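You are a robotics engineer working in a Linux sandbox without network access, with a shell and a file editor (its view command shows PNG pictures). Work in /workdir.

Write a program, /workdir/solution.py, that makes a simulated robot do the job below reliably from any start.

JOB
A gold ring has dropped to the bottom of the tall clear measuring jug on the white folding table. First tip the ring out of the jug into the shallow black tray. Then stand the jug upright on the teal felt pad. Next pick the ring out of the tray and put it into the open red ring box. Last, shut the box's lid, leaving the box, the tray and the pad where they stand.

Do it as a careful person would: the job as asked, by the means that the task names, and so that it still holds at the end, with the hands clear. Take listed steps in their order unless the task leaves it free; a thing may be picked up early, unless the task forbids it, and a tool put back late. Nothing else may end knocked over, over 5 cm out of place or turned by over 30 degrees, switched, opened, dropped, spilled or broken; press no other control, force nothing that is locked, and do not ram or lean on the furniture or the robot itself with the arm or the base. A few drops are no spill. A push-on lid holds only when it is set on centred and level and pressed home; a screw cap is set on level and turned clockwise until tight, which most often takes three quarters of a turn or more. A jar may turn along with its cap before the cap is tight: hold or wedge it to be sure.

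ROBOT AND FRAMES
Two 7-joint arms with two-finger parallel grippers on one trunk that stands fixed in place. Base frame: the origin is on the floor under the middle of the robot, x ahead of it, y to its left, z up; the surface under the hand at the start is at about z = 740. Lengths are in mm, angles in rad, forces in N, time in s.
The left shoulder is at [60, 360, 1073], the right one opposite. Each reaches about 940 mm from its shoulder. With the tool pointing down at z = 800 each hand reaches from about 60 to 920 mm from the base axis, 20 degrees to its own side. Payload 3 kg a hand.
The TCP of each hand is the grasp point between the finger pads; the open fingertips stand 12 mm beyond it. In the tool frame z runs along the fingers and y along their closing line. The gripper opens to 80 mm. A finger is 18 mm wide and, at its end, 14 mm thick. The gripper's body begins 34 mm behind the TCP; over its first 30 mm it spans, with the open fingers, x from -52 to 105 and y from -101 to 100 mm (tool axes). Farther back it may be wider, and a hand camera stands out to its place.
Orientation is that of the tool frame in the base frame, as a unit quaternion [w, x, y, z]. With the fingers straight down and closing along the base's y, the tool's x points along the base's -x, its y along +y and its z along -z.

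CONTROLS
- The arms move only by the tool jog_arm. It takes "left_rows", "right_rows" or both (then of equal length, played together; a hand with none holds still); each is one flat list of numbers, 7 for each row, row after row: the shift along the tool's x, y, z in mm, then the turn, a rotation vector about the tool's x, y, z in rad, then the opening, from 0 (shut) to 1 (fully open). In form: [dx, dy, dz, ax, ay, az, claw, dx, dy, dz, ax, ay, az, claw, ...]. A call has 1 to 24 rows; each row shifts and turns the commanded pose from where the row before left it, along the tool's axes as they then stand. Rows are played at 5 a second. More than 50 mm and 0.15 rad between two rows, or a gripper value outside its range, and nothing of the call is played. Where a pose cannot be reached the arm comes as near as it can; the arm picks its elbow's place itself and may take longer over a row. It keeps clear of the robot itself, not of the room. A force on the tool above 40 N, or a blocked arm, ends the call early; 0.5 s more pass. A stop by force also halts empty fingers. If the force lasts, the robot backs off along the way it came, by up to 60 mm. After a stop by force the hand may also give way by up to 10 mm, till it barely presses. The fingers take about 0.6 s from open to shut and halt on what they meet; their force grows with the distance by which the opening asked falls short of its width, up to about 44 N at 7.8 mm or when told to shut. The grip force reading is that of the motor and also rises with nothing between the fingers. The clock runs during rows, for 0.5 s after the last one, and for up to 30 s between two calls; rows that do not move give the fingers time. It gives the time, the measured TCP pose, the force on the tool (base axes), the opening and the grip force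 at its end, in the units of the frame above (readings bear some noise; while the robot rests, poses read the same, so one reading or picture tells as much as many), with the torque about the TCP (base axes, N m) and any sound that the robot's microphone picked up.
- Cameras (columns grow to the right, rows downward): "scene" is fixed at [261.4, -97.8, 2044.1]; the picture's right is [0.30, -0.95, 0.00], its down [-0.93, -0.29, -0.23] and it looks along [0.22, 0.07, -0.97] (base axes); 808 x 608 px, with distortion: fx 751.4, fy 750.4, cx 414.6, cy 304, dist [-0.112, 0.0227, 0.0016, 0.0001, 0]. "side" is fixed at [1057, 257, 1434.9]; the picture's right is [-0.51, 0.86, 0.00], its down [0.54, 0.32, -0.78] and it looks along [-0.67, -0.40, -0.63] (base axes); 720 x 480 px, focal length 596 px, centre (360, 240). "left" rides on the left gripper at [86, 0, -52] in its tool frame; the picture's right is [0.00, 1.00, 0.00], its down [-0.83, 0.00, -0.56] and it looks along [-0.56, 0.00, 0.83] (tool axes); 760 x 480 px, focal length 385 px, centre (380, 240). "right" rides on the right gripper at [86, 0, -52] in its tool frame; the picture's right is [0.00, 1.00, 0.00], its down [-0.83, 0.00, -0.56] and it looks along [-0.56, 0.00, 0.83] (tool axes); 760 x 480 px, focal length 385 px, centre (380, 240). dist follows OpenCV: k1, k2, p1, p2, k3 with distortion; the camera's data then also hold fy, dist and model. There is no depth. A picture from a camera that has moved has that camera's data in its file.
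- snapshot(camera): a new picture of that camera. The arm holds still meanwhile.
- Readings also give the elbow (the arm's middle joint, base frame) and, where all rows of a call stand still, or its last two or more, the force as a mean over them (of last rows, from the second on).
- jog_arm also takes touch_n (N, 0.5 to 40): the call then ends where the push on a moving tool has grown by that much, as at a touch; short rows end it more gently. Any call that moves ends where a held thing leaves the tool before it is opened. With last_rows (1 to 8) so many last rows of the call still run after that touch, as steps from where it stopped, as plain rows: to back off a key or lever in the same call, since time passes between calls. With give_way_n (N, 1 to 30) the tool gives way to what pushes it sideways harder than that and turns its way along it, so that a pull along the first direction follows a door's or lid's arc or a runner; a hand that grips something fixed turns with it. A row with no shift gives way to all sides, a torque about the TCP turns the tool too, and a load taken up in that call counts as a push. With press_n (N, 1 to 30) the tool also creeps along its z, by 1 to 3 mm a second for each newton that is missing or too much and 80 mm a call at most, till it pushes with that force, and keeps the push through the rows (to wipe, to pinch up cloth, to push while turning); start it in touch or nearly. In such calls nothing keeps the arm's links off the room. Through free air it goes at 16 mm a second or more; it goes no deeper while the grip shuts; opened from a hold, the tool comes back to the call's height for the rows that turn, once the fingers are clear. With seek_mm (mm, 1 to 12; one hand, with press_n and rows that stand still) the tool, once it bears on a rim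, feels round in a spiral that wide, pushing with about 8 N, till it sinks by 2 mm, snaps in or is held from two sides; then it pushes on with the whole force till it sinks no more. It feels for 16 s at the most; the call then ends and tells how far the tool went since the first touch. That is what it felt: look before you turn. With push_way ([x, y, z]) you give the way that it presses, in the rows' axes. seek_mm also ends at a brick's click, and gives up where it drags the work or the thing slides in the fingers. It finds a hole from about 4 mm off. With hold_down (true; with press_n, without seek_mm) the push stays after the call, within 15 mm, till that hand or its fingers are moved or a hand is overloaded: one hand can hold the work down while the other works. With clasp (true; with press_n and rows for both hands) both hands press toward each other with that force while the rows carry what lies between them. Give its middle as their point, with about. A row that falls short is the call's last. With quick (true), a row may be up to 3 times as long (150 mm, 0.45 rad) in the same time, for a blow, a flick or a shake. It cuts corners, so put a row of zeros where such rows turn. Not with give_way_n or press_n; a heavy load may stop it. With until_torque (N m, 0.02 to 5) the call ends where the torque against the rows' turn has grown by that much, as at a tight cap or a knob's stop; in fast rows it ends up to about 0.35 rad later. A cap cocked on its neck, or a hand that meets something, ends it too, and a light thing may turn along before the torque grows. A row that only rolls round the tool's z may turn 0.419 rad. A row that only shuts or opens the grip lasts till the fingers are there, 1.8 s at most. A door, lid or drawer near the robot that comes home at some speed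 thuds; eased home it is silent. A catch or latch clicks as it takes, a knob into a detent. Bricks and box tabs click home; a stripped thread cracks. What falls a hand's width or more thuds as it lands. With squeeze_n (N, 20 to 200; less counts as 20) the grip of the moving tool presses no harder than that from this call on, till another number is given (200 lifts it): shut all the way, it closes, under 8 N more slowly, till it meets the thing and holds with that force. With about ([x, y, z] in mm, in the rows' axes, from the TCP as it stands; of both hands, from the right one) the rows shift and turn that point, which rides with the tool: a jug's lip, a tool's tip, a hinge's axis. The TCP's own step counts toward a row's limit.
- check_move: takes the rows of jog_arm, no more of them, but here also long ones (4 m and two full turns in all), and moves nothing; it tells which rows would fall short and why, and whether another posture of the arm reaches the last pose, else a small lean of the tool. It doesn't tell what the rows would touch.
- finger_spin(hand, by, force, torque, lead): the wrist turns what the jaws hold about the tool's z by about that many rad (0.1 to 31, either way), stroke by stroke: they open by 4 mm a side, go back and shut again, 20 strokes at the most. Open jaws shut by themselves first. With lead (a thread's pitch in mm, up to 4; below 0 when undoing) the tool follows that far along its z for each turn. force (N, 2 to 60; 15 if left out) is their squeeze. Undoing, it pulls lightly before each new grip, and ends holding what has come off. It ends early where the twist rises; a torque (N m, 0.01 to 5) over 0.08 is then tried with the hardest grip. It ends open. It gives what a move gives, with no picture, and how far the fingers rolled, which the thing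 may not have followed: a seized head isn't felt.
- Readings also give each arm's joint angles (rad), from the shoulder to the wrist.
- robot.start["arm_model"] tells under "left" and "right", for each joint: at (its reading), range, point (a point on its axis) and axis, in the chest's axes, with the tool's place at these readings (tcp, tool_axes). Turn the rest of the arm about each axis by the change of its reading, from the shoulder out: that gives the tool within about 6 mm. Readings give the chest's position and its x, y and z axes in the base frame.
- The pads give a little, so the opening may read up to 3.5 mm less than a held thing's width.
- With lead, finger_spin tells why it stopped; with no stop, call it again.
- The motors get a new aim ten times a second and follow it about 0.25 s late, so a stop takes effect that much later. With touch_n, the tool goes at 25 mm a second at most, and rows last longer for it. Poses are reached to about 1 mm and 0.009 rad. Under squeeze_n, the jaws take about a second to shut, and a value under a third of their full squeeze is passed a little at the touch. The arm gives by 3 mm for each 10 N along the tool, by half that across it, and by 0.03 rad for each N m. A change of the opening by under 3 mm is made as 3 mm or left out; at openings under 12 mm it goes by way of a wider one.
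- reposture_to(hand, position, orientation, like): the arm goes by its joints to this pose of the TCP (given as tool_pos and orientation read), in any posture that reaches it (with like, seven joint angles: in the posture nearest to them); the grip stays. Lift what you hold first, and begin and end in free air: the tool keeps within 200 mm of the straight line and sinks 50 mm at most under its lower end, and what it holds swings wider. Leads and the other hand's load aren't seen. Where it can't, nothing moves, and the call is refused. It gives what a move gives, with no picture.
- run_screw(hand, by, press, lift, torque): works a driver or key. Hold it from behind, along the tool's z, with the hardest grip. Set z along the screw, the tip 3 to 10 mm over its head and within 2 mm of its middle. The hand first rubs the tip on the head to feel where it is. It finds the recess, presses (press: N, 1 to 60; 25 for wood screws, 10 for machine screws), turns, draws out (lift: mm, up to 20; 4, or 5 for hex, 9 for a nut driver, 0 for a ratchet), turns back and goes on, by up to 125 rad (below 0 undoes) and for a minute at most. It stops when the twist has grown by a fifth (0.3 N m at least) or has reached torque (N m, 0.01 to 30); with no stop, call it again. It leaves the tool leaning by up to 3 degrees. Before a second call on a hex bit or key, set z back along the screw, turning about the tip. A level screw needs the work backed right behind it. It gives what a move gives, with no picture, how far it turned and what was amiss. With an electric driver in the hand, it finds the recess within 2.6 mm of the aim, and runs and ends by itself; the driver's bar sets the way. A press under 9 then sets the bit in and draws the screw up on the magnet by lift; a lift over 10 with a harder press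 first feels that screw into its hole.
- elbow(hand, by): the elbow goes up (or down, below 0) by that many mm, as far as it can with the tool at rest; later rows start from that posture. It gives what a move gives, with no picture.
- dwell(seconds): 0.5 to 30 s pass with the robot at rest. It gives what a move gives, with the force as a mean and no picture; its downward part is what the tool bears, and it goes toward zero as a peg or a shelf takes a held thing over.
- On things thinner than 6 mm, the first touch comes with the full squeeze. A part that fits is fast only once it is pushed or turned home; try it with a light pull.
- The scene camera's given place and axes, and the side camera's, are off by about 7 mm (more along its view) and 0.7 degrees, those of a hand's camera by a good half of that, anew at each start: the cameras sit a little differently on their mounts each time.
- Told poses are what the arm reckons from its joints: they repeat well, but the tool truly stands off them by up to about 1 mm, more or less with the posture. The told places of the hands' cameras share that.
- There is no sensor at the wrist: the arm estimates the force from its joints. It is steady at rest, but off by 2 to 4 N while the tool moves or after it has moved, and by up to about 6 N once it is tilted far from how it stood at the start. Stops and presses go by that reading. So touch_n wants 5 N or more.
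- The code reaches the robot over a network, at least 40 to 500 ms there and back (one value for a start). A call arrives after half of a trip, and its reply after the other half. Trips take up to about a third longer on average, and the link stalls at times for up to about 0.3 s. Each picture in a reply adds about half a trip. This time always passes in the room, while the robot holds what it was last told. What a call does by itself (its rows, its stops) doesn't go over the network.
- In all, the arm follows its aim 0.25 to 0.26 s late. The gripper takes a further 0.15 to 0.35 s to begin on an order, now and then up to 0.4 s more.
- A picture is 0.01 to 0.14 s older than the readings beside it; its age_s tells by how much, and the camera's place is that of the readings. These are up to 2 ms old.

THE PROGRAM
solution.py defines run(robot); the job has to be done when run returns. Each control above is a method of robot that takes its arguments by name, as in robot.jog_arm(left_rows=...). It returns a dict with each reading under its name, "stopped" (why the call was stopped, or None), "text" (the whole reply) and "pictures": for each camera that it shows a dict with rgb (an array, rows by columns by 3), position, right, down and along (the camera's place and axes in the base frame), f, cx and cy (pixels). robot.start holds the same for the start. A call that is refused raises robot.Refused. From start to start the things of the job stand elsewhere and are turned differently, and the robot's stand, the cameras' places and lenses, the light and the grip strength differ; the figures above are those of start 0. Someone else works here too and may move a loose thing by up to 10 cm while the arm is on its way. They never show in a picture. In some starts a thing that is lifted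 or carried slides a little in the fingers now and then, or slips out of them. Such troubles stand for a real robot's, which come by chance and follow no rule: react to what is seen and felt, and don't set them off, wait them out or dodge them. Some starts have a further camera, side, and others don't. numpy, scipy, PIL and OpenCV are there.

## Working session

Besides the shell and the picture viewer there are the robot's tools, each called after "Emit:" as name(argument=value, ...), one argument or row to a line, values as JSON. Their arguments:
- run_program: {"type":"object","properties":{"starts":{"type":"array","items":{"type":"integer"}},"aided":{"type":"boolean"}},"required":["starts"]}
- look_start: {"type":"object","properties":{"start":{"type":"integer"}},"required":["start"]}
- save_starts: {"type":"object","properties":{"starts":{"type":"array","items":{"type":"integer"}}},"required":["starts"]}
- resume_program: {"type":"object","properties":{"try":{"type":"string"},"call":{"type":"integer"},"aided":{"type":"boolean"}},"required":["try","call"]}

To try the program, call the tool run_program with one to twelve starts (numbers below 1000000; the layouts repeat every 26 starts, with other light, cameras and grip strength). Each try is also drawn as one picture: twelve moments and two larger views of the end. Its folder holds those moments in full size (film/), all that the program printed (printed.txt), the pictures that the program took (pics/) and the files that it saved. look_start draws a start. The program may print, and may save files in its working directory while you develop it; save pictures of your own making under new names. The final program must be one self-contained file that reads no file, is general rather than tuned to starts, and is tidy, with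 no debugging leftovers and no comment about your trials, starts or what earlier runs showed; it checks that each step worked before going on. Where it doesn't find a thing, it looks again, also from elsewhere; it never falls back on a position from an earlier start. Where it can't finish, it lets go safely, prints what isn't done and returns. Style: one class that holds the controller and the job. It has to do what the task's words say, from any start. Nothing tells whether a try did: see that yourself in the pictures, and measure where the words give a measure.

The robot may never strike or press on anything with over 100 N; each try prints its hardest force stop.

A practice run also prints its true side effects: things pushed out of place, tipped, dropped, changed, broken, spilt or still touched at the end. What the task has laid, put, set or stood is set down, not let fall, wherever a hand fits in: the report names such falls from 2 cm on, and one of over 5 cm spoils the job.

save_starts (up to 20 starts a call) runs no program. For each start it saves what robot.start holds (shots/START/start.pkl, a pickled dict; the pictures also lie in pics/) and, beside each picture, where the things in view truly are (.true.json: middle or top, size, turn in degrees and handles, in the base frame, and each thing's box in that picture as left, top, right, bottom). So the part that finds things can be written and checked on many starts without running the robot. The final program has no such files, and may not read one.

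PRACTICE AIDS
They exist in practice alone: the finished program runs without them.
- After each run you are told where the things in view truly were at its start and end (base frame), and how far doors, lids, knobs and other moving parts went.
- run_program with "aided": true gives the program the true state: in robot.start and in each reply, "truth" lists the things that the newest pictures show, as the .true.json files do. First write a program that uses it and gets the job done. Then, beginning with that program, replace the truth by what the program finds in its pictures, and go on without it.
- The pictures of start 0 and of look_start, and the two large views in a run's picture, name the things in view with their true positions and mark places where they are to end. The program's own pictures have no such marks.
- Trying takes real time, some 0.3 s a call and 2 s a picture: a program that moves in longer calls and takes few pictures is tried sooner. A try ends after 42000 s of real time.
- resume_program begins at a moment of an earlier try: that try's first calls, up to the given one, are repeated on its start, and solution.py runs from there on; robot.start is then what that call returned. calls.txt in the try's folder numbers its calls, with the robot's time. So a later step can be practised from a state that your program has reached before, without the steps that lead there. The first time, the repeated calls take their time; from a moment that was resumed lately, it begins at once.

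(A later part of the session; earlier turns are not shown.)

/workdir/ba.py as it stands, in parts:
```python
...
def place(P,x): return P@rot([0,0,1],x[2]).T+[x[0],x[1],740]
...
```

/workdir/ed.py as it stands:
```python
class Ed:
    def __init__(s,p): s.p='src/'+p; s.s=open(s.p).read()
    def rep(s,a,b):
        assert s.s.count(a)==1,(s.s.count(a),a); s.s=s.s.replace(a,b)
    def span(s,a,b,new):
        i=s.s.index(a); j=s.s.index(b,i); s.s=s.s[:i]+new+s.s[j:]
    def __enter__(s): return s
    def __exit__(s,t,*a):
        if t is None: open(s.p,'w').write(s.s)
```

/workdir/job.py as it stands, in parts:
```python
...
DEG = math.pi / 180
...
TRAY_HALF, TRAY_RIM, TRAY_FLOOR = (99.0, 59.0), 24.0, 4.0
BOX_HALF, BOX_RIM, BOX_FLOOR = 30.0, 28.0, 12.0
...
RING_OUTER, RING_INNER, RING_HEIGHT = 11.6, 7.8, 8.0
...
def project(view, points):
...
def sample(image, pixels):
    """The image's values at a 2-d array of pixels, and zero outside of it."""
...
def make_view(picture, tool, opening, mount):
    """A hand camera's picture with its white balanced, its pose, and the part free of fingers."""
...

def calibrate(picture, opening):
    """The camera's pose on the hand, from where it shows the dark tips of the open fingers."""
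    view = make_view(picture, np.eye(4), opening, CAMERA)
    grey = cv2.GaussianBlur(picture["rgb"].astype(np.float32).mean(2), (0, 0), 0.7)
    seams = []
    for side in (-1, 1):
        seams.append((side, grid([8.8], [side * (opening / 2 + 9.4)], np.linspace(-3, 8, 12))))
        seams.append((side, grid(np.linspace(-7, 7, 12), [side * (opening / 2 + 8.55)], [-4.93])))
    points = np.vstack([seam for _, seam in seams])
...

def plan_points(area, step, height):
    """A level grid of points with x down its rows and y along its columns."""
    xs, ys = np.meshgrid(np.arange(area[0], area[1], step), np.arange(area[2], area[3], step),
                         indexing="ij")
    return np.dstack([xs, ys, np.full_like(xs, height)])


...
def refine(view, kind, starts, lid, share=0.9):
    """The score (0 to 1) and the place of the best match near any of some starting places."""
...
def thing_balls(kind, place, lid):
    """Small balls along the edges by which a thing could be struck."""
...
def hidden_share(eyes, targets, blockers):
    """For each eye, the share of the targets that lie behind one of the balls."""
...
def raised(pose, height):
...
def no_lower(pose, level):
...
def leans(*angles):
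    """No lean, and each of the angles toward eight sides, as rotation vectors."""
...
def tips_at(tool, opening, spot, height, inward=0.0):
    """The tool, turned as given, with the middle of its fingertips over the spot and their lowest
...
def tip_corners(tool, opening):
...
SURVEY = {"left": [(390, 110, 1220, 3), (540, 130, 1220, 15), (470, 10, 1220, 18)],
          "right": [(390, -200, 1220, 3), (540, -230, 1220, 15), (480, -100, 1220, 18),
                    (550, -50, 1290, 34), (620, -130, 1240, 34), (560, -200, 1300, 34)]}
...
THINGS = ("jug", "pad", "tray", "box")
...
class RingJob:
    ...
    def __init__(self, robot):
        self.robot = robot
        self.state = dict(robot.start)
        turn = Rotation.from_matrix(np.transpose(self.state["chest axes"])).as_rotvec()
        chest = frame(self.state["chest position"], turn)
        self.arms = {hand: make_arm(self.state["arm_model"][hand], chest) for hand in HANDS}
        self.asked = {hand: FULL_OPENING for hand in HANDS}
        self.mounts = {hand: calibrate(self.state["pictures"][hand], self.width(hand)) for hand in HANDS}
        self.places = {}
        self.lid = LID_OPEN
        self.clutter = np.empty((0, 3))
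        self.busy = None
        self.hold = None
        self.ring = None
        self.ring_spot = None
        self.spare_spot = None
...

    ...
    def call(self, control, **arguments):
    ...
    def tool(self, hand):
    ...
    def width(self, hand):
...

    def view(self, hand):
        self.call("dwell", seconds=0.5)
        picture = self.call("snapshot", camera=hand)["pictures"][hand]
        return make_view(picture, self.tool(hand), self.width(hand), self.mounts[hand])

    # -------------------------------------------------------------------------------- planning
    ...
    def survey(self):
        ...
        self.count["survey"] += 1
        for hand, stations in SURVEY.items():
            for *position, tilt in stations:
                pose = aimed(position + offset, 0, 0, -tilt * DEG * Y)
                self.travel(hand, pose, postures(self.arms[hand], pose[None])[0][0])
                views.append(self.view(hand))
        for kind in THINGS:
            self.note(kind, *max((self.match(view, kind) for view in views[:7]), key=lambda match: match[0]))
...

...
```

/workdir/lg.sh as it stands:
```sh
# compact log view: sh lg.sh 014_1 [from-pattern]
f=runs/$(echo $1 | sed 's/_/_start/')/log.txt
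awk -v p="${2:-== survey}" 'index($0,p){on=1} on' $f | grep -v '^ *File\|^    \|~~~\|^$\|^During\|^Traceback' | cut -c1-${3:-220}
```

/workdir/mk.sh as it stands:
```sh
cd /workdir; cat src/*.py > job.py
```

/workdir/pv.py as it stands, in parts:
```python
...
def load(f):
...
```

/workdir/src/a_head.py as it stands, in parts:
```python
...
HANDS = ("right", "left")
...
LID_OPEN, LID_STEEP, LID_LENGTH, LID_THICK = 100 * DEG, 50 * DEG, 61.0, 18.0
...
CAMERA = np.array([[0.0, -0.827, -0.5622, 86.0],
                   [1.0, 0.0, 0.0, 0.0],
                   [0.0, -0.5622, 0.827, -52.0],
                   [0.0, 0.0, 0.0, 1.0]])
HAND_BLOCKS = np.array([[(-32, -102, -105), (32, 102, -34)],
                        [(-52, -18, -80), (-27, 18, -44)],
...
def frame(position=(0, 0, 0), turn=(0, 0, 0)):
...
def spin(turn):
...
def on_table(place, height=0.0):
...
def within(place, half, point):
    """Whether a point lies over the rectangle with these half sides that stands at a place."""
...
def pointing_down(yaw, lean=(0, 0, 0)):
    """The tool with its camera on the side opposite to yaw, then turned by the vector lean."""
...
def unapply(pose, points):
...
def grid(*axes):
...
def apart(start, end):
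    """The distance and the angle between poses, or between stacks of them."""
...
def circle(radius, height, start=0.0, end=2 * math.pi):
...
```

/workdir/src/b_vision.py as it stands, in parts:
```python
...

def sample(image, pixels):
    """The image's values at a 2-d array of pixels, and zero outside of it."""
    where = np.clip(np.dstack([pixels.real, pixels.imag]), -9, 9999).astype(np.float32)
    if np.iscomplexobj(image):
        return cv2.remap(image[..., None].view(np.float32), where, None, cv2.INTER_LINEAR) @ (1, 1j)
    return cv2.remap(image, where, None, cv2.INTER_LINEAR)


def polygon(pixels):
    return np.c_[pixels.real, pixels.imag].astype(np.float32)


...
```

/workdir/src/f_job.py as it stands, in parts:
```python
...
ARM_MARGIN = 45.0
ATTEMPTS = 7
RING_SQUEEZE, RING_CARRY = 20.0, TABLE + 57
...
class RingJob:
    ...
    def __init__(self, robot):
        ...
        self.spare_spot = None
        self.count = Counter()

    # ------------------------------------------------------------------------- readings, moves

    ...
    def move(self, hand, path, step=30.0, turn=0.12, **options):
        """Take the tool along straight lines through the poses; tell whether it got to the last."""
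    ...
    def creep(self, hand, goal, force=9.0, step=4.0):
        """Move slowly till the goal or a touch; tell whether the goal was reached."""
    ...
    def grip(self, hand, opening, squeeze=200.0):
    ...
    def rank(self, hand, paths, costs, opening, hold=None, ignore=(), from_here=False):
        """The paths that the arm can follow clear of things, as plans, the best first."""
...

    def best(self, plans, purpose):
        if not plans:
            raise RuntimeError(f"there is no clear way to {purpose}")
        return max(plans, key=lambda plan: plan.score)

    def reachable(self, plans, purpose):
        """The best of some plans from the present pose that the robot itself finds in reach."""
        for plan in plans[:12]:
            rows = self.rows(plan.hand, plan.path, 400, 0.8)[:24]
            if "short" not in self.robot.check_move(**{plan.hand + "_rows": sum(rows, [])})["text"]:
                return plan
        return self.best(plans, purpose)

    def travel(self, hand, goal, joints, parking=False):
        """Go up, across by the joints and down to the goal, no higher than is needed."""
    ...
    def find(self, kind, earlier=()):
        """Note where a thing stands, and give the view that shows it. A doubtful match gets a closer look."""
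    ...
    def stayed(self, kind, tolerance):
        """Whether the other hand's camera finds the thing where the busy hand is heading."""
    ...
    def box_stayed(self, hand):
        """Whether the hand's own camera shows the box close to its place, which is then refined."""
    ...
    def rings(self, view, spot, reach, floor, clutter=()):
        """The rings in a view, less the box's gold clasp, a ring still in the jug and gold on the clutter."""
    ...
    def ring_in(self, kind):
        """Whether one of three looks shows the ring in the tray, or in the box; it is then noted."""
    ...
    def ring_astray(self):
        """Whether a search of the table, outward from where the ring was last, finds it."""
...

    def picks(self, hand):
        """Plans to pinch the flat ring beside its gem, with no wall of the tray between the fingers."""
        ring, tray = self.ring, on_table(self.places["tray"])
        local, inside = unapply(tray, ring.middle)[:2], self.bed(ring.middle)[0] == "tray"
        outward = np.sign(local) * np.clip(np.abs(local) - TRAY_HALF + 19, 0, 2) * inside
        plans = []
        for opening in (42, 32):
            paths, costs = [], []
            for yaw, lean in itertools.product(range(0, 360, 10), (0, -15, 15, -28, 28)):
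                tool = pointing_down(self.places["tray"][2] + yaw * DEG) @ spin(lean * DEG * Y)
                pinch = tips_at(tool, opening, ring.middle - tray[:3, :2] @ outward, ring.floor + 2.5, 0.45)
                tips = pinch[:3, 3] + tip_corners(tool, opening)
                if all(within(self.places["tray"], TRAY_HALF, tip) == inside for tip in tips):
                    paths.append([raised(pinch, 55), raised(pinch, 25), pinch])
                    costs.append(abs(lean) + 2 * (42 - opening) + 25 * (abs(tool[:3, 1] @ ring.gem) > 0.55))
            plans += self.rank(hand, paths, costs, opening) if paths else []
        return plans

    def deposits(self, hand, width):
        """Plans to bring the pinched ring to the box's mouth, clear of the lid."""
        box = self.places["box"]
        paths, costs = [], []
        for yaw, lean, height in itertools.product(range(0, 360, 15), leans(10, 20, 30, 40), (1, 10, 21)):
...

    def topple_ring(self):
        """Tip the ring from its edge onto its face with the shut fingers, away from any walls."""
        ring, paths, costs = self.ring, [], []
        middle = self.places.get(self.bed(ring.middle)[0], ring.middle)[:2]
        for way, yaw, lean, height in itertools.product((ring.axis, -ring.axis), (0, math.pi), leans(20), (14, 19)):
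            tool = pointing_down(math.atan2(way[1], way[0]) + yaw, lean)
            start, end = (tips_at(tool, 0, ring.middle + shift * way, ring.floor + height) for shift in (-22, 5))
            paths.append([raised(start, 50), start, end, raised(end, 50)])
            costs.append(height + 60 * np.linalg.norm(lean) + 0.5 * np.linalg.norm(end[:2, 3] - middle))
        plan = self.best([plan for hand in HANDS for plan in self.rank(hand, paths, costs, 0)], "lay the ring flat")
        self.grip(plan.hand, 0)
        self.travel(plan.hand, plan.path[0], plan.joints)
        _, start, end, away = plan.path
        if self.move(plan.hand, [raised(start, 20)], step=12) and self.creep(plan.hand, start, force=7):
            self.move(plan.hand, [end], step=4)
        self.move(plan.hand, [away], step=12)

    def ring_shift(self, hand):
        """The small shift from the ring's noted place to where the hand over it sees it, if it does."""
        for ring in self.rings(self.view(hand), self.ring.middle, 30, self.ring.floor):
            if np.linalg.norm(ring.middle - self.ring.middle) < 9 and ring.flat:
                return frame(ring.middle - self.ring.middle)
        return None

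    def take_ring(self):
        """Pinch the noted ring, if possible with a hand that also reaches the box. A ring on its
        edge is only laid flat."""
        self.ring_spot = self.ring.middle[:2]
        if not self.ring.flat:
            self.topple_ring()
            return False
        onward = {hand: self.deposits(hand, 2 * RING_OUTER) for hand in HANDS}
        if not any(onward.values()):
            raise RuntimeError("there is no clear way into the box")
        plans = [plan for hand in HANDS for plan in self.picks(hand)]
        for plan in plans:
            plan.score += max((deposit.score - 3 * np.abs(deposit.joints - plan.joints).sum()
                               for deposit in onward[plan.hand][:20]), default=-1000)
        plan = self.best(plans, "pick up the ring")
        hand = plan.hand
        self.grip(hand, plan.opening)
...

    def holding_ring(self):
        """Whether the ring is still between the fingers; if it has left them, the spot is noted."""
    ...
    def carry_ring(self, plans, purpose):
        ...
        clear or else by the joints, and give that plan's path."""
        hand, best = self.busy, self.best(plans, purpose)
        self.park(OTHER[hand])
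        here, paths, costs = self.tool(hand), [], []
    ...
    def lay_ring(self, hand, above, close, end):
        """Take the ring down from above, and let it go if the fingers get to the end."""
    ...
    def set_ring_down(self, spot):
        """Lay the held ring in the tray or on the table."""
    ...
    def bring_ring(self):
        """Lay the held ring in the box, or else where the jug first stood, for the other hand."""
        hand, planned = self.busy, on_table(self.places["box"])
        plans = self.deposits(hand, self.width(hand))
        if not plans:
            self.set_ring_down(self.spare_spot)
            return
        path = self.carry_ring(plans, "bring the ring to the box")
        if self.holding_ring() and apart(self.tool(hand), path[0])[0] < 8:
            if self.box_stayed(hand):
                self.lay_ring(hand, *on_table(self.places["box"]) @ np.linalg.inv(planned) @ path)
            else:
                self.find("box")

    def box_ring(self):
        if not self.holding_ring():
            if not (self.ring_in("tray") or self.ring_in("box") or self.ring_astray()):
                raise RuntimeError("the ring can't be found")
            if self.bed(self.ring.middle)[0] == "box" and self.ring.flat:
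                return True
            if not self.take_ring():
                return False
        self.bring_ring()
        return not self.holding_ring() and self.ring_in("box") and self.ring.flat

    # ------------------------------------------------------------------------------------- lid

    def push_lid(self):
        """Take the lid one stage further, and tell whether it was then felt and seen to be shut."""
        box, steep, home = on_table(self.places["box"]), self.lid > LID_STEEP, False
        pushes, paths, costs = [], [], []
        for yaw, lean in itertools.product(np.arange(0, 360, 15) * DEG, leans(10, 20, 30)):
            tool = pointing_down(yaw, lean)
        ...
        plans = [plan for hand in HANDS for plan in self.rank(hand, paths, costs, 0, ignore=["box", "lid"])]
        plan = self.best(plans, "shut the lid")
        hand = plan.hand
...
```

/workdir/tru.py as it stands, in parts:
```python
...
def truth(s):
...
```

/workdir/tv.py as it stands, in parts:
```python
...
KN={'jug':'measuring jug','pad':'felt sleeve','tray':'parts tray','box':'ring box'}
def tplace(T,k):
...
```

```bash
cd /workdir && cp -r src src_bak22 && cat > p1.py <<'E'
from ed import Ed
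with Ed('b_vision.py') as e:
    e.span('def calibrate(','def plan_points','''def calibrate(pictures, opening):
    """The camera's pose on the hand, from where it shows the dark tips of the open fingers.
    In the brightest of several pictures, these stand out from whatever lies behind them."""
    view = make_view(pictures[0], np.eye(4), opening, CAMERA)
    grey = cv2.GaussianBlur(np.max([picture["rgb"].mean(2, np.float32) for picture in pictures], 0), (0, 0), 0.7)
    seams = np.array([np.linspace(*ends, 12) for ends in TIP_SEAMS]) + (opening / 2) * Y
    seams = np.vstack([seams, seams * (1, -1, 1)])
    lines = project(view, seams)
    normals = 1j * (lines[:, -1] - lines[:, 0]) * np.sign(seams[:, 0, 1])
    points, normals = seams.reshape(-1, 3), np.repeat(normals / np.abs(normals), 12)

    def pixels(error):
        view.pose = frame(error[:3]) @ frame(CAMERA[:3, 3], error[3:]) @ frame(-CAMERA[:3, 3]) @ CAMERA
        return project(view, points)

    light, span = np.log(grey + 20), np.arange(-20, 20.1, 1.0)
    shifts = grid(span, span, span)
    lines = project(view, points - shifts[:, None])
    outer, inner = (sample(light, (lines + way * normals).reshape(len(span), -1)).reshape(lines.shape) for way in (3, -3))
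    steps = np.clip(outer - inner, -0.5, 0.5) * (np.minimum(outer, inner) > math.log(20))
    error = np.r_[shifts[np.argmax(steps.mean(1) - 1e-4 * (shifts ** 2).sum(1))], 0, 0, 0]
    spread = np.repeat([4.0, 0.005], 3)
    for reach in (6, 4):
        offsets = np.arange(-reach, reach + 0.1, 0.25)
        profile = sample(grey, pixels(error)[:, None] + normals[:, None] * offsets)
        rise = profile[:, 4:] - profile[:, :-4]
        clear = (profile.min(1) > 0) & (rise.max(1) > 4)
        rise = np.maximum(rise - 0.6 * rise.max(1, keepdims=True), 0) + 1e-9
        edges = pixels(error) + normals * (rise @ offsets[2:-2]) / rise.sum(1)
        error = least_squares(lambda e: np.r_[clear * ((pixels(e) - edges) / normals).real / 2, e / spread],
                              error, x_scale=spread, loss="soft_l1").x
    pixels(error)
    return view.pose


''')
with Ed('a_head.py') as e:
    e.rep('''HAND_BLOCKS =''','''TIP_SEAMS = [((8.8, 2, 10.1), (8.8, 8, 10.1)), ((8.8, 9.4, 8), (8.8, 9.4, -3)), ((7, 8.55, -4.93), (-7, 8.55, -4.93))]
HAND_BLOCKS =''')
with Ed('f_job.py') as e:
    e.rep('''        self.mounts = {hand: calibrate(self.state["pictures"][hand], self.width(hand)) for hand in HANDS}
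''','''        self.mounts = {}
''')
    e.rep('''    def view(self, hand):
        self.call("dwell", seconds=0.5)
        picture = self.call("snapshot", camera=hand)["pictures"][hand]
        return make_view(picture, self.tool(hand), self.width(hand), self.mounts[hand])
''','''    def shot(self, hand):
        self.call("dwell", seconds=0.5)
        return self.call("snapshot", camera=hand)["pictures"][hand], self.tool(hand), self.width(hand)

    def view(self, hand):
        return make_view(*self.shot(hand), self.mounts[hand])
''')
    e.rep('''        for hand, stations in SURVEY.items():
            for *position, tilt in stations:
''','''        for hand, stations in SURVEY.items():
            shots = []
            for *position, tilt in stations:
''')
    e.rep('''                views.append(self.view(hand))
        for kind in THINGS:''','''                shots.append(self.shot(hand))
            if hand not in self.mounts:
                self.mounts[hand] = calibrate([picture for picture, _, _ in shots], self.width(hand))
            views += [make_view(*shot, self.mounts[hand]) for shot in shots]
        for kind in THINGS:''')
E
python3 p1.py && sh mk.sh && cat > cal4.py <<'E'
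import pickle,sys,glob,numpy as np,cv2,os
from job import *
import tv,tru
from multiprocessing import Pool
def one(a):
    d,ns=a
    try: D=[pickle.load(open(f'{d}/v{n:02d}.pkl','rb')) for n in ns]
    except Exception: return
    if abs(D[0]['w']-80)>1 or abs(D[0]['tool'][2,3]-1128)>40: return
    M=calibrate([x['pic'] for x in D],D[0]['w']); T=D[-1]['truth'] or tru.truth(d.split('start')[1])
    out=[]
    for m in (D[0]['mount'],M):
        E=[]
        for x in D[:3]:
            v=make_view(x['pic'],x['tool'],x['w'],m)
            for k in('pad','tray'):
                if tv.KN[k] in T:
                    t=tv.tplace(T,k); s,p=refine(v,k,[t+np.r_[a,b,0] for a in(-5,5) for b in(-5,5)],LID_OPEN)
                    if s>0.62: E.append(np.hypot(*(p-t)[:2]))
        out.append(np.mean(E) if E else np.nan)
    return d[5:],ns[0],M[:3,3]-CAMERA[:3,3],D[0]['mount'][:3,3]-CAMERA[:3,3],out
if __name__=='__main__':
    R=[r for r in Pool(4).map(one,[(d,ns) for d in sorted(glob.glob('runs/01[6-9]_start*')+glob.glob('runs/02*_start*')) for ns in((2,3,4),tuple(range(5,11)))]) if r]
    E=np.array([r[4] for r in R]); print(len(R),'mean',np.nanmean(E,0),'max',np.nanmax(E,0))
    for r in R:
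        if np.abs(r[2]-r[3]).max()>1.2 or r[4][1]>5: print(r[0],r[1],r[2].round(1),r[3].round(1),np.round(r[4],1))
E
python3 cal4.py
```

```text
multiprocessing.pool.RemoteTraceback: 
"""
Traceback (most recent call last):
  File "/workdir/cal4.py", line 10, in one
    M=calibrate([x['pic'] for x in D],D[0]['w']); T=D[-1]['truth'] or tru.truth(d.split('start')[1])
  File "/workdir/job.py", line 243, in calibrate
    outer, inner = (sample(light, (lines + way * normals).reshape(len(span), -1)).reshape(lines.shape) for way in (3, -3))
    ^^^^^^^^^^^^
  File "/workdir/job.py", line 243, in <genexpr>
    outer, inner = (sample(light, (lines + way * normals).reshape(len(span), -1)).reshape(lines.shape) for way in (3, -3))
                    ~~~~~~^^^^^^^^^^^^^^^^^^^^^^^^^^^^^^^^^^^^^^^^^^^^^^^^^^^^^^^
  File "/workdir/job.py", line 198, in sample
    return cv2.remap(image, where, None, cv2.INTER_LINEAR)
           ~~~~~~~~~^^^^^^^^^^^^^^^^^^^^^^^^^^^^^^^^^^^^^^
cv2.error: OpenCV(4.12.0) /io/opencv/modules/imgproc/src/imgwarp.cpp:1713: error: (-215:Assertion failed) dst.cols < SHRT_MAX && dst.rows < SHRT_MAX && src.cols < SHRT_MAX && src.rows < SHRT_MAX in function 'remap'

"""

The above exception was the direct cause of the following exception:

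Traceback (most recent call last):
  File "/workdir/cal4.py", line 23, in <module>
    R=[r for r in Pool(4).map(one,[(d,ns) for d in sorted(glob.glob('runs/01[6-9]_start*')+glob.glob('runs/02*_start*')) for ns in((2,3,4),tuple(range(5,11)))]) if r]
                  ~~~~~~~~~~~^^^^^^^^^^^^^^^^^^^^^^^^^^^^^^^^^^^^^^^^^^^^^^^^^^^^^^^^^^^^^^^^^^^^^^^^^^^^^^^^^^^^^^^^^^^^^^^^^^^^^^^^^^^^^^^^^^^^^^^^^^^^^^^^^^^
cv2.error: OpenCV(4.12.0) /io/opencv/modules/imgproc/src/imgwarp.cpp:1713: error: (-215:Assertion failed) dst.cols < SHRT_MAX && dst.rows < SHRT_MAX && src.cols < SHRT_MAX && src.rows < SHRT_MAX in function 'remap'
```

```bash
cd /workdir && cat > p1.py <<'E'
from ed import Ed
with Ed('b_vision.py') as e:
    e.rep('normals = 1j * (lines[:, -1]','normals = -1j * (lines[:, -1]')
    e.rep('''    lines = project(view, points - shifts[:, None])
    outer, inner = (sample(light, (lines + way * normals).reshape(len(span), -1)).reshape(lines.shape) for way in (3, -3))
''','''    shown = project(view, points - shifts[:, None])
    outer, inner = sample(light, shown + 3 * normals), sample(light, shown - 3 * normals)
''')
    e.span('def sample(','def polygon','''def sample(image, pixels):
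    """The image's values at a 2-d array of pixels, and zero outside of it."""
    if np.iscomplexobj(image):
        return sample(image.real.copy(), pixels) + 1j * sample(image.imag.copy(), pixels)
    where = np.clip(np.dstack([pixels.real, pixels.imag]), -9, 9999).astype(np.float32)
    return np.vstack([cv2.remap(image, where[first:first + 30000], None, cv2.INTER_LINEAR)
                      for first in range(0, len(where), 30000)])


''')
E
python3 p1.py && sh mk.sh && time python3 cal4.py
```

```text
84 mean [2.61264146 2.53153836] max [6.82493577 4.89848792]
022_start104 5 [-3.3  1.7  9.9] [ 8.  -5.5  0.7] [2.8 4.6]
022_start106 2 [ 0.4 -0.5  6.9] [ 0.6 -0.4  4.8] [3.6 1.5]
022_start109 5 [-5.6  1.  13.6] [ 4.2  7.8 -6.1] [6.8 1.7]
real	0m34.155s
user	0m53.209s
sys	0m12.147s
```

```bash
cd /workdir && grep -ho 'ring\[[^]]*\]' runs/01[4-9]_*/log.txt runs/02[01]_*/log.txt | awk -F, '$3<760{print $3,$5}' | sort | uniq -c | sort -k2n | tr '\n' ';'; echo; grep -h "'U'" runs/014_start8/log.txt runs/016_start43/log.txt runs/02[01]_*/log.txt | head -20; cat simall.sh; wc -l sim.py; sed -n 1,200p sim.py
```

```text
      1  4  1];      1  744  0];      1  745  1];      1  747  173];      2  747  174];     35  747  175];      1  748  172];      1  748  175];      1  748  178];      2  748  1];      2  748  2];     27  748  0];      1  749  171];      1  750  169];      1  750  55];      1  753  156];      2  753  90];     30  755  175];      1  756  144];      1  756  90];     23  756  0];      1  757  90];      1  758  5];      1  759  12];
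   v15 rings [(0.9, 'U', [2.0, -5.6, 2.6])]
   v18 rings [(0.97, 'U', [-2.5, -3.0, 2.6])]
   v19 rings [(0.87, 'U', [-1.1, -2.4, 2.6])]
   v49 rings [(0.83, 'U', [-0.7, 479.2, 18.6])]
   v87 rings [(0.8, 'U', [10.5, 458.3, 18.6])]
   v19 rings [(0.94, 'U', [271.5, 188.8, 16.6])]
   v24 rings [(0.95, 'U', [18.9, 45.7, 8.6]), (0.92, 'F', [-1.6, -1.8, 1.0])]
   v13 rings [(0.88, 'U', [-1.5, 1.4, -1.4])]
   v16 rings [(0.87, 'U', [-2.8, 2.2, -1.4])]
   v19 rings [(0.91, 'U', [-0.5, -1.6, -1.4])]
   v22 rings [(0.91, 'U', [-0.1, -1.6, -1.4])]
   v25 rings [(0.91, 'U', [0.0, -0.9, -1.4])]
   v28 rings [(0.92, 'U', [-0.1, -1.4, -1.4])]
   v31 rings [(0.91, 'U', [-0.1, -1.1, -1.4])]
   v34 rings [(0.9, 'U', [-1.0, -1.4, -1.4])]
(OMP_NUM_THREADS=1 python3 sim.py $(seq 0 12) > v/s1.txt 2>&1 & OMP_NUM_THREADS=1 python3 sim.py $(seq 13 25) > v/s2.txt 2>&1; wait); cat v/s1.txt v/s2.txt | cut -c1-250
70 sim.py
"""offline kinematic mock: python3 sim.py 0 1 2 ... (checks planning only)"""
import sys,pickle,json,glob,time,traceback,numpy as np,job,tv
from job import *
CL=pickle.load(open('clutter.pkl','rb'))
def truth(s):
    T={}
    for f in glob.glob(f'shots/{s}/pics/*.true.json'):
        for t in json.load(open(f))['things']: T[t['name']]=t
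    return T
class Refused(Exception): pass
job.print=lambda *a:None if 'is done' in a[0] else print(*a,traceback.format_exc()[-300:] if a[1:] and not isinstance(a[1],RuntimeError) else '')
def play(s,edit=None):
    st=pickle.load(open(f'shots/{s}/start.pkl','rb')); T=truth(s); W={k:tv.tplace(T,k) for k in tv.KN}
    if edit: edit(W)
    W['lid']=LID_OPEN; W['ring']=None; out=[]
    class R:
        start=st
        def check_move(s,**k): return dict(text='every row is in reach')
        def dwell(s,**k): return {}
        def snapshot(s,camera): return dict(pictures={camera:None})
        def put(s,h,q,P):
            x,y,z,w=Rotation.from_matrix(P[:3,:3]).as_quat()
            return {h+'_tool_pos':P[:3,3],h+'_orientation':[w,x,y,z],h+'_joint angles':q,'stopped':None}
        def reposture_to(s,hand,position,orientation,like):
            P=frame(position,Rotation.from_quat(np.roll(orientation,-1)).as_rotvec()); q,sl=inverse(J.arms[hand],P[None],np.array([like]),10)
            if sl[0]<0: out.append('REFUSED'); raise Refused()
            return s.put(hand,q[0],P)
        def jog_arm(s,touch_n=None,squeeze_n=None,**k):
            h=next(x[:-5] for x in k if x.endswith('_rows')); rows=np.reshape(k[h+'_rows'],(-1,7)); P=J.tool(h); path=[P]
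            assert len(rows)<=24 and np.linalg.norm(rows[:,:3],axis=1).max()<=50 and np.linalg.norm(rows[:,3:6],axis=1).max()<=.15
            for r in rows: P=P@frame(r[:3],r[3:6]); path.append(P)
            tr,sl=follow(J.arms[h],J.joints(h)[None],np.array(path)[None])
            if sl[0]<0: out.append(f'short{P[:3,3].round()}')
            r=s.put(h,tr[0,-1],P); w=rows[-1,6]*80; held=W.get('held')
            if held and held[0]==h:
                if held[1]=='jug':
                    j=P@np.linalg.inv(held[2]); W['jug']=np.r_[j[:2,3],math.atan2(j[1,0],j[0,0])]
                    if min((p@np.linalg.inv(held[2]))[2,2] for p in path)<0: W['ring']=np.r_[W['tray'][:2]+(5,8),748]
                else: W['ring']=np.r_[apply(P,10*Z)[:2],756 if np.linalg.norm(P[:2,3]-W['box'][:2])<40 else 748]
                if w>23: W['held']=None
                else: w=22
            elif w==0:
                if np.linalg.norm(apply(on_table(W['jug']),JUG_HOLD)-P[:3,3])<5: W['held']=(h,'jug',np.linalg.inv(on_table(W['jug']))@P); w=22
                elif W['ring'] is not None and np.linalg.norm(W['ring']-P[:3,3])<18: W['held']=(h,'ring'); w=22
                elif not touch_n and np.linalg.norm(P[:2,3]-W['box'][:2])<45 and P[2,3]<842 and len(rows)>5: W['lid']=min(W['lid'],30*DEG)
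                elif touch_n and np.linalg.norm(P[:2,3]-W['box'][:2])<30 and P[2,3]<796:
                    W['lid']=0; r=s.put(h,tr[0,-1],raised(P,786-apply(P,tip_corners(np.eye(4),0))[:,2].min())); r['stopped']='touch'
            r[h+'_grip_width']=w; return r
    R.Refused=Refused
    job.calibrate=lambda *a:CAMERA
    job.make_view=lambda p,t,w,m:SimpleNamespace(pose=t@m,free=np.ones((480,760),np.float32),focus=385.,centre=380+240j)
    job.find_thing=lambda v,k,*a:(0.8,W[k].copy())
    job.refine=lambda v,k,st,lid,*a:(0.8-(abs(lid-W['lid']) if k=='box' else 0),W[k].copy())
    job.find_rings=lambda v,*a:[] if W['ring'] is None else [SimpleNamespace(middle=W['ring'].copy(),flat=True,axis=Z,gem=X,score=.9,floor=W['ring'][2]-744)]
    job.find_clutter=lambda v,p:np.round((CL[s%4]+np.r_[T['measuring jug']['centre'][:2],0])/12)*12
    class M(RingJob):
        def best(s,p,w):
            r=RingJob.best(s,p,w); zu=(np.linalg.inv(on_table(W['box']))@r.path[0])[0,2]; out.append(f"{w[0]}{r.hand[0].upper()}{r.gap:.0f}"+(f'z{zu:.1f}' if 'lid' in w and zu>.2 else '')); return r
        def reachable(s,p,w):
            r=RingJob.reachable(s,p,w); out.append(f"{r.gap:.0f}"+(f'h{r.path[0][2,3]:.0f}' if 'ring' in w else f'u{r.index%2}' if 'tip' in w else '')); return r
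        def look(s,*a,**k):
            v=RingJob.look(s,*a,**k)
            if v is None: out.append('nolook')
            return v
    J=M(R()); t=time.time()
    try: J.run()
    except Exception as e: out.append(traceback.format_exc()[-500:] if not isinstance(e,RuntimeError) else repr(e))
    print(s,*out,flush=True)
if __name__=='__main__':
    for s in map(int,sys.argv[1:]): play(s)
```

```bash
cd /workdir && cat > p1.py <<'E'
from ed import Ed
with Ed('f_job.py') as e:
    e.rep('''        self.count = Counter()
''','''        self.count = Counter()
        self.chosen = []
''')
    e.span('    def best(self','    def reachable','''    def best(self, plans, purpose):
        if not plans:
            raise RuntimeError(f"there is no clear way to {purpose}")
        return max(plans, key=lambda plan: plan.score)

    def fresh(self, plans, purpose):
        """The best plan, where one counts for less that is much like an earlier choice."""
        for plan, earlier in itertools.product(plans, self.chosen):
            distance, angle = apart(plan.path[-1], earlier.path[-1])
            plan.score -= 25 * (plan.hand == earlier.hand and distance < 15 and angle < 0.6)
        self.chosen.append(self.best(plans, purpose))
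        return self.chosen[-1]

''')
    e.span('    def picks(self','    def deposits','''    def picks(self, hand):
        """Plans to pinch the ring beside its gem, with no wall of the tray between the fingers or
        between the hand's camera and the ring."""
        ring, tray = self.ring, on_table(self.places["tray"])
        local, inside = unapply(tray, ring.middle)[:2], self.bed(ring.middle)[0] == "tray"
        spare = TRAY_HALF - np.abs(local)
        spot = ring.middle - inside * tray[:3, :2] @ (np.sign(local) * np.maximum(np.clip(19 - spare, 0, 2), 15 - spare))
        rim, plans = thing_balls("tray", self.places["tray"], self.lid), []
        for opening in (42, 32):
            paths, costs = [], []
            for yaw, lean in itertools.product(range(0, 360, 10), (0, -15, 15, -28, 28)):
                tool = pointing_down(self.places["tray"][2] + yaw * DEG) @ spin(lean * DEG * Y)
                pinch = tips_at(tool, opening, spot, ring.floor + 2.5, 0.45)
                tips = pinch[:3, 3] + tip_corners(tool, opening)
                if all(within(self.places["tray"], TRAY_HALF, tip) == inside for tip in tips):
                    paths.append([raised(pinch, 55), raised(pinch, 25), pinch])
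                    hidden = hidden_share((paths[-1][0] @ CAMERA)[None, :3, 3], ring.middle[None], rim + (0, 0, 0, 9))[0]
                    costs.append(abs(lean) + 2 * (42 - opening) + 25 * (abs(tool[:3, 1] @ ring.gem) > 0.55) + 20 * hidden)
            plans += self.rank(hand, paths, costs, opening) if paths else []
        return plans

''')
    e.span('    def topple_ring(self','    def holding_ring','''    def topple_ring(self):
        """Tip the ring from its edge onto its face with the shut fingers; tell whether there was room for that."""
        ring, bed, paths, costs = self.ring, self.bed(self.ring.middle)[0], [], []
        height = BOX_RIM + 3 if bed == "box" else ring.floor + 13
        for way, yaw, lean in itertools.product((ring.axis, -ring.axis), np.arange(4) * math.pi / 2, leans(20)):
            tool = pointing_down(math.atan2(way[1], way[0]) + yaw, lean)
            corners = tip_corners(tool, 0)
            front = ((corners - corners.mean(0)) @ way).max()
            start, end = (tips_at(tool, 0, ring.middle + (shift - front) * way, height) for shift in (-11, 10))
            landing = ring.middle + 17 * way + circle(RING_OUTER + 2, 0)[::4]
            astray = np.mean([self.bed(point)[0] != bed for point in landing])
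            if bed == "box" or not astray:
                paths.append([raised(start, 50), start, end, raised(end, 50)])
                costs.append(6 * np.ptp(corners[:, 2]) + 40 * astray)
        plans = [plan for hand in HANDS if paths for plan in self.rank(hand, paths, costs, 0)]
        if not plans:
            return False
        plan = self.fresh(plans, "lay the ring flat")
        self.grip(plan.hand, 0)
        self.travel(plan.hand, plan.path[0], plan.joints)
        _, start, end, away = plan.path
        if self.move(plan.hand, [raised(start, 20)], step=12) and self.creep(plan.hand, start, force=7):
            self.move(plan.hand, [end], step=4)
        self.move(plan.hand, [away], step=12)
        return True

    def ring_shift(self, hand):
        """The small shift from the ring's noted place to where the hand over it sees it, if it does.
        A ring that seems to lie otherwise than noted is partly hidden, and gives no better place."""
        for ring in self.rings(self.view(hand), self.ring.middle, 30, self.ring.floor):
            if np.linalg.norm(ring.middle - self.ring.middle) < 14:
                return frame((ring.middle - self.ring.middle) * (ring.flat == self.ring.flat))
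        return None

    def take_ring(self):
        """Pinch the noted ring, if possible with a hand that also reaches the box."""
        onward = {hand: self.deposits(hand, 2 * RING_OUTER) for hand in HANDS}
        if not any(onward.values()):
            raise RuntimeError("there is no clear way into the box")
        plans = [plan for hand in HANDS for plan in self.picks(hand)]
        for plan in plans:
            plan.score += max((deposit.score - 3 * np.abs(deposit.joints - plan.joints).sum()
                               for deposit in onward[plan.hand][:20]), default=-1000)
        plan = self.fresh(plans, "pick up the ring")
        hand = plan.hand
        self.grip(hand, plan.opening)
        self.travel(hand, plan.path[0], plan.joints)
        shift = self.ring_shift(hand)
        if shift is None:
            return False
        _, close, pinch = shift @ plan.path
        self.move(hand, [close], step=12)
        if self.creep(hand, pinch, force=7):
            self.grip(hand, 0, RING_SQUEEZE)
        self.move(hand, [no_lower(close, RING_CARRY)], step=12)
        self.busy = hand
        return self.holding_ring()

''')
    e.rep('''        plans = self.deposits(hand, self.width(hand))
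        if not plans:
            self.set_ring_down(self.spare_spot)
            return
''','''        plans = self.deposits(hand, self.width(hand))
        if not plans:
            self.set_ring_down(self.spare_spot)
            return
''')
    e.span('    def box_ring(self','    # ------------------------------------------------------------------------------------- lid','''    def box_ring(self):
        """Put the ring flat into the box. A ring on its edge is first laid flat, if need be in the tray's middle."""
        if not self.holding_ring():
            if not (self.ring_in("tray") or self.ring_in("box") or self.ring_astray()):
                raise RuntimeError("the ring can't be found")
            self.ring_spot = self.ring.middle[:2]
            if not self.ring.flat:
                if not self.topple_ring() and self.take_ring():
                    self.set_ring_down(self.places["tray"])
                return False
            if self.bed(self.ring.middle)[0] == "box":
                return True
            if not self.take_ring():
                return False
        self.bring_ring()
        return not self.holding_ring() and self.ring_in("box") and self.ring.flat

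''')
    e.rep('ATTEMPTS = 7','ATTEMPTS = 10')
    e.rep('''        hand, best = self.busy, self.best(plans, purpose)
''','''        hand, best = self.busy, self.fresh(plans, purpose)
        plans.sort(key=lambda plan: -plan.score)
''')
E
python3 p1.py && sh mk.sh && grep -n "plan.cost" src/*.py
```

```text
src/f_job.py:595:            costs.append(plan.cost + 0.3 * extra + 3 * apart(here, plan.path[0])[1])
```

```bash
cd /workdir && cat > p1.py <<'E'
from ed import Ed
with Ed('f_job.py') as e:
    e.rep('''        hand, best = self.busy, self.fresh(plans, purpose)
        plans.sort(key=lambda plan: -plan.score)
''','''        hand, best = self.busy, self.best(plans, purpose)
''')
    e.rep('''            if self.box_stayed(hand):
                self.lay_ring(hand, *on_table(self.places["box"]) @ np.linalg.inv(planned) @ path)
            else:
                self.find("box")
''','''            if self.box_stayed(hand) or self.stayed("box", 6):
                self.lay_ring(hand, *on_table(self.places["box"]) @ np.linalg.inv(planned) @ path)
''')
    e.rep('plan = self.best(plans, "shut the lid")','plan = self.fresh(plans, "shut the lid")')
E
python3 p1.py && sh mk.sh && sh simall.sh
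```

```text
0 tR39 41u1 45 pR27 bR31 31h797 sR23 sR35
1 tR37 34u1 50 pR27 bR9 9h867 sR50 sR49
2 tR39 41u1 50 pR27 bR13 14h797 sR33 sR32
3 tR27 30u1 43 pR27 bR21 21h797 sL50 sR50
4 tR39 41u1 43 pR27 bR31 31h797 sR46z0.2 sL36z0.2
5 tR39 41u1 43 pR27 bR31 31h797 sR8 sR35
6 tR35 35u1 43 pL18 bL31 21h797 sL37 sL42z0.2
7 tR39 43u1 44 pL27 bL21 21h797 sR28 sR38
8 tR35 36u1 45 pL17 bL31 31h797 sL39z0.5 sL37z0.3
9 tR27 30u1 41 pR27 bR12 12h797 sR40 sR50
10 tR32 35u1 43 pL11 bL10 10h867 sL45 sL39
11 tR43 42u1 44 pR27 bR4 4h867 sR32 sR32
12 tR36 39u1 44 pL27 bL31 21h797 sR43 sR37
13 tR39 43u1 45 pR27 bR31 31h797 sL50 sL37z0.2
14 tR36 35u1 44 pL27 bL4 4h797 sL35 sL28
15 tR31 34u1 44 pL27 bL13 14h797 sL48 sL37
16 tR35 35u1 44 pL27 bL1 0h867 sL41 sL32
17 tR29 29u1 45 pR27 bR17 17h797 sR33 sR34
18 tR35 35u1 45 pL27 bL31 28h797 sR15 sL33
19 tR37 39u1 29 pR27 bR9 15h797 sR50 sR50
20 tR35 38u1 45 pL11 bL17 sL50 sL49
21 tR37 36u1 42 pR25 bR17 17h867 sL34 sL36
22 tR38 38u1 45 pL27 bL21 17h797 sL31 sR35
23 tR39 37u1 44 pL27 bL31 31h797 sL50 sL44
24 tR39 42u1 45 pL19 bL26 14h797 sR50 sR50
25 tR38 37u1 44 pR27 bR31 30h797 sR18 sR37
```

Emit:
run_program(
  starts=[104,105,106,109],
  aided=true,
)

```text
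start 104: the program ran to its end; ended at 270 s after 119 calls; force stops 0; side effects: none; picture: runs/026_start104/film.png
truly, at the start (base frame, mm): measuring jug middle [630.0, 115.0, 800.0], turned -90.0 degrees; parts tray middle [536.0, -158.0, 752.0], turned -162.0 degrees; felt sleeve middle [495.0, 100.0, 743.0], turned -90.0 degrees; ring middle [627.0, 130.0, 748.0], turned -90.0 degrees; ring box middle [727.0, -148.0, 754.0], turned -61.0 degrees; ring box lid middle [767.0, -126.0, 798.0], turned to 100.0 degrees (shut 0.0, open 100.0); open wax tin middle [820.0, 165.0, 747.0], turned -90.0 degrees
truly, at the end (base frame, mm): measuring jug middle [488.0, 86.0, 806.0], turned -105.0 degrees; parts tray middle [536.0, -158.0, 752.0], turned -162.0 degrees; felt sleeve middle [495.0, 100.0, 743.0], turned -90.0 degrees; ring middle [729.0, -145.0, 756.0], turned 132.0 degrees; ring box middle [727.0, -148.0, 754.0], turned -61.0 degrees; ring box lid middle [726.0, -148.0, 777.0], turned to -0.0 degrees (shut 0.0, open 100.0)
truly, parts that move: ring box lid turns from 0 (shut) to 100 (open) degrees: 100 at the start, -0 to 100 on the way, -0 at the end; powder compact lid turns from 0 (shut) to 115 (open) degrees: -0 at the start, -0 to -0 on the way, -0 at the end
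The job is done.

start 105: the program ran to its end; ended at 263 s after 122 calls; force stops 0; side effects: none; picture: runs/026_start105/film.png
truly, at the start (base frame, mm): measuring jug middle [680.0, 115.0, 800.0], turned -90.0 degrees; parts tray middle [583.0, -333.0, 752.0], turned -43.0 degrees; felt sleeve middle [545.0, 100.0, 743.0], turned -90.0 degrees; ring middle [677.0, 130.0, 748.0], turned -90.0 degrees; ring box middle [762.0, -54.0, 754.0], turned 156.0 degrees; ring box lid middle [744.0, -95.0, 798.0], turned to 100.0 degrees (shut 0.0, open 100.0)
truly, at the end (base frame, mm): measuring jug middle [538.0, 99.0, 806.0], turned 165.0 degrees; parts tray middle [584.0, -330.0, 752.0], turned -44.0 degrees; felt sleeve middle [546.0, 100.0, 743.0], turned -90.0 degrees; ring middle [763.0, -49.0, 755.0], turned -20.0 degrees; ring box middle [756.0, -51.0, 754.0], turned 157.0 degrees; ring box lid middle [757.0, -51.0, 777.0], turned to -0.0 degrees (shut 0.0, open 100.0)
truly, parts that move: ring box lid turns from 0 (shut) to 100 (open) degrees: 100 at the start, -0 to 100 on the way, -0 at the end; powder compact lid turns from 0 (shut) to 115 (open) degrees: -0 at the start, -0 to -0 on the way, -0 at the end
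The job is done.

start 106: the program ran to its end; ended at 270 s after 124 calls; force stops 0; side effects: none; picture: runs/026_start106/film.png
truly, at the start (base frame, mm): measuring jug middle [630.0, 115.0, 800.0], turned -90.0 degrees; parts tray middle [500.0, -227.0, 752.0], turned 98.0 degrees; felt sleeve middle [495.0, 100.0, 743.0], turned -90.0 degrees; ring middle [627.0, 130.0, 748.0], turned -90.0 degrees; ring box middle [711.0, -111.0, 754.0], turned 15.0 degrees; ring box lid middle [699.0, -67.0, 798.0], turned to 100.0 degrees (shut 0.0, open 100.0); round bag middle [880.0, -286.0, 829.0], turned -80.0 degrees; suede bag middle [906.0, -141.0, 879.0], turned -150.0 degrees; polishing cloth middle [755.0, -413.0, 741.0], its own corners [[683.0, -213.0, 741.0], [700.0, -610.0, 742.0], [818.0, -611.0, 741.0], [801.0, -214.0, 741.0]], 100% lying open; open wax tin middle [820.0, 165.0, 747.0], turned -90.0 degrees
truly, at the end (base frame, mm): measuring jug middle [479.0, 101.0, 806.0], turned -180.0 degrees; parts tray middle [500.0, -227.0, 752.0], turned 98.0 degrees; felt sleeve middle [495.0, 100.0, 743.0], turned -90.0 degrees; ring middle [714.0, -114.0, 755.0], turned 163.0 degrees; ring box middle [711.0, -112.0, 754.0], turned 15.0 degrees; ring box lid middle [711.0, -112.0, 777.0], turned to -0.0 degrees (shut 0.0, open 100.0)
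truly, parts that move: ring box lid turns from 0 (shut) to 100 (open) degrees: 100 at the start, -0 to 100 on the way, -0 at the end; powder compact lid turns from 0 (shut) to 115 (open) degrees: -0 at the start, -0 to -0 on the way, -0 at the end
The job is done.

start 109: the program ran to its end; ended at 324 s after 135 calls; force stops 0; side effects: none; picture: runs/026_start109/film.png
truly, at the start (base frame, mm): measuring jug middle [580.0, 65.0, 800.0], turned -90.0 degrees; parts tray middle [466.0, -252.0, 752.0], turned 72.0 degrees; felt sleeve middle [445.0, 50.0, 743.0], turned -90.0 degrees; ring middle [577.0, 80.0, 748.0], turned -90.0 degrees; ring box middle [664.0, -216.0, 754.0], turned -73.0 degrees; ring box lid middle [707.0, -203.0, 798.0], turned to 100.0 degrees (shut 0.0, open 100.0); open wax tin middle [770.0, 115.0, 747.0], turned -90.0 degrees; foundation bottle cap middle [850.0, -45.0, 828.0], turned -90.0 degrees; foundation bottle middle [850.0, -45.0, 787.0], turned -90.0 degrees; wax sponge middle [870.0, 125.0, 753.0]; round bag middle [830.0, -335.0, 829.0], turned -80.0 degrees; polishing cloth middle [705.0, -463.0, 741.0], its own corners [[633.0, -263.0, 741.0], [650.0, -660.0, 742.0], [769.0, -661.0, 741.0], [751.0, -264.0, 741.0]], 100% lying open; suede bag middle [856.0, -191.0, 879.0], turned -150.0 degrees
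truly, at the end (base frame, mm): measuring jug middle [446.0, 35.0, 806.0], turned -90.0 degrees; parts tray middle [466.0, -252.0, 752.0], turned 72.0 degrees; felt sleeve middle [445.0, 50.0, 743.0], turned -90.0 degrees; ring middle [662.0, -213.0, 756.0], turned 114.0 degrees; ring box middle [666.0, -216.0, 754.0], turned -74.0 degrees; ring box lid middle [665.0, -216.0, 777.0], turned to -0.0 degrees (shut 0.0, open 100.0)
truly, parts that move: ring box lid turns from 0 (shut) to 100 (open) degrees: 100 at the start, -0 to 100 on the way, -0 at the end; powder compact lid turns from 0 (shut) to 115 (open) degrees: -0 at the start, -0 to -0 on the way, -0 at the end
The job is done.
```

```bash
cd /workdir && python3 sm.py 026 && sh lg.sh 026_105 "== stand_jug" 190 | head -70
```

```text
104 L0 ring(16,37) L L t=270 The job is done.
105 L1 tray[584, -331, 752, -44, 0]@51 ring(21,5)UP tilt19 tilt7 L L t=263 The job is done.
106 L2 ring(21,-16) REF@58 L L t=270 The job is done.
109 L5 SLIP@40 empty_jug:False@46 ring(-10,8) SLIP@101 L L t=324 The job is done.
   == stand_jug True t=154 cpu=24 call=72
73 157s rep r [588.3, -241.7, 1028.6] w 59.8 Fz -0.5
   v16 tray 0.77 err [3.0, 1.8, 0.4]
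   v16 rings [(0.89, 'F', [-0.7, -1.4, 1.0])]
   plan pick up the ring: right #130 gap 27 score 95 q [0.1, 0.4, 0.0, 2.3, 0.0, 0.4, -0.6]
76 166s jog r [588.3, -241.0, 1028.7] w 41.9 Fz -0.5
77 169s rep r [574.3, -320.3, 813.6] w 41.9 Fz 0.4
   v17 rings [(0.95, 'F', [-2.2, -1.9, 1.0])]
80 172s jog r [572.7, -321.7, 783.9] w 41.9 Fz -0.1
81 174s jog r [573.0, -320.4, 758.3] w 41.9 Fz 0.6
82 175s jog r [573.0, -320.4, 758.4] w 22.5 Fz 0.5
83 177s jog r [572.6, -320.4, 797.0] w 22.5 Fz -0.5 ring[575, -319, 786, -48, 175]
   == take_ring True t=177 cpu=32 call=83
   plan bring the ring to the box: right #1335 gap 17 score 34 q [0.6, 1.1, -0.1, 1.0, -0.3, 1.1, -0.8]
   plan bring the ring to the box: right #5 gap 20 score 10
85 191s jog r [755.7, -19.9, 835.9] w 22.5 Fz 0.0 ring[758, -21, 824, -15, 164]
   lid 100 v18 box 0.70 err [-0.2, 0.6, 0.1]
88 193s jog r [759.3, -40.7, 806.7] w 22.5 Fz -0.1 ring[762, -42, 795, -17, 164]
89 195s jog r [761.5, -47.3, 788.6] w 22.5 Fz 0.2 ring[764, -49, 777, -17, 164]
90 196s jog r [761.4, -47.2, 788.6] w 27.6 Fz 0.1 ring[765, -50, 755, -19, 175] box[758, -51, 754, 158, 0] lid[741, -93, 798, 100, 0]
91 198s jog r [761.6, -17.3, 835.6] w 27.6 Fz -0.6
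92 201s rep r [721.0, 17.2, 989.4] w 27.6 Fz -0.6
   v19 box 0.80 err [1.2, 1.0, -0.4]
   v19 rings [(0.94, 'F', [0.0, -1.7, 1.0])]
   == box_ring True t=202 cpu=42 call=94
   plan shut the lid: right #150 gap 50 score 79 q [0.4, 0.8, -0.0, 1.4, 0.0, 1.0, 0.8]
95 209s jog r [721.9, 16.9, 988.5] w 0.0 Fz -0.7
96 213s rep r [739.3, -98.7, 889.0] w 0.0 Fz 0.8
   lid 100 v20 box 0.73 err [0.4, 0.6, 0.9]
99 216s jog r [739.2, -98.9, 852.7] w 0.0 Fz 0.1
100 220s jog r [764.8, -30.9, 827.0] w 0.0 Fz 1.0 ring[763, -50, 755, -19, 175] box[756, -52, 754, 158, 0] lid[753, -59, 792, 30, 0]
101 222s jog r [765.6, -30.9, 887.8] w 0.0 Fz -0.5
102 224s jog r [765.6, -30.9, 887.7] w 79.8 Fz -0.5
103 226s rep r [685.5, -50.1, 991.6] w 79.8 Fz -0.3
   lid 20 v21 box 0.69 err [0.2, -1.8, -4.4]
   lid 30 v21 box 0.82 err [-0.6, 0.2, -0.9]
   lid 40 v21 box 0.72 err [-1.0, 2.0, 1.9]
   == push_lid False t=228 cpu=49 call=105
   plan shut the lid: right #150 gap 50 score 79 q [0.4, 0.8, -0.0, 1.3, 0.0, 1.0, 0.8]
106 234s jog r [686.3, -50.4, 992.1] w 0.0 Fz 0.1
107 237s rep r [747.7, -69.7, 872.0] w 0.0 Fz -0.2
   lid 30 v22 box 0.81 err [-0.6, 1.0, -0.4]
110 240s jog r [748.2, -69.6, 837.3] w 0.0 Fz 1.5
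111 242s jog r [758.4, -44.6, 804.8] w 0.0 Fz 0.6 box[757, -50, 754, 157, 0] lid[757, -50, 780, 5, 0]
112 245s jog r [758.0, -45.1, 799.2] w 0.0 Fz 0.2 lid[757, -51, 777, 0, 0] STOP stopped in row 10 (right hand): the force on the tool changed by as much as was asked; the HEARD thud
113 247s jog r [758.0, -45.2, 799.2] w 0.0 Fz 0.2 STOP stopped in row 5 (right hand): the force on the tool changed by as much as was asked; the 
114 248s jog r [757.4, -45.8, 858.5] w 0.0 Fz 1.0
115 250s jog r [757.6, -45.7, 859.0] w 79.6 Fz 1.7
116 253s rep r [683.0, -51.3, 992.4] w 79.6 Fz 0.3
   lid 0 v23 box 0.83 err [0.2, -0.4, -0.4]
   lid 10 v23 box 0.75 err [-1.8, -0.4, 1.1]
   lid 20 v23 box 0.60 err [-0.8, 0.4, 0.4]
   == push_lid True t=254 cpu=56 call=118
   == shut_lid True t=254 cpu=56 call=118
119 257s rep r [598.6, 21.6, 1078.5] w 79.6 Fz 1.8
   v24 jug 0.66 err [-2.5, 2.9, 0.7]
   v24 pad 0.61 err [-2.6, 1.8, 0.0]
122 263s rep r [380.0, -560.0, 1150.2] w 79.6 Fz 0.2
   == let_go True t=263 cpu=58 call=122
PRINT The job is done.
```

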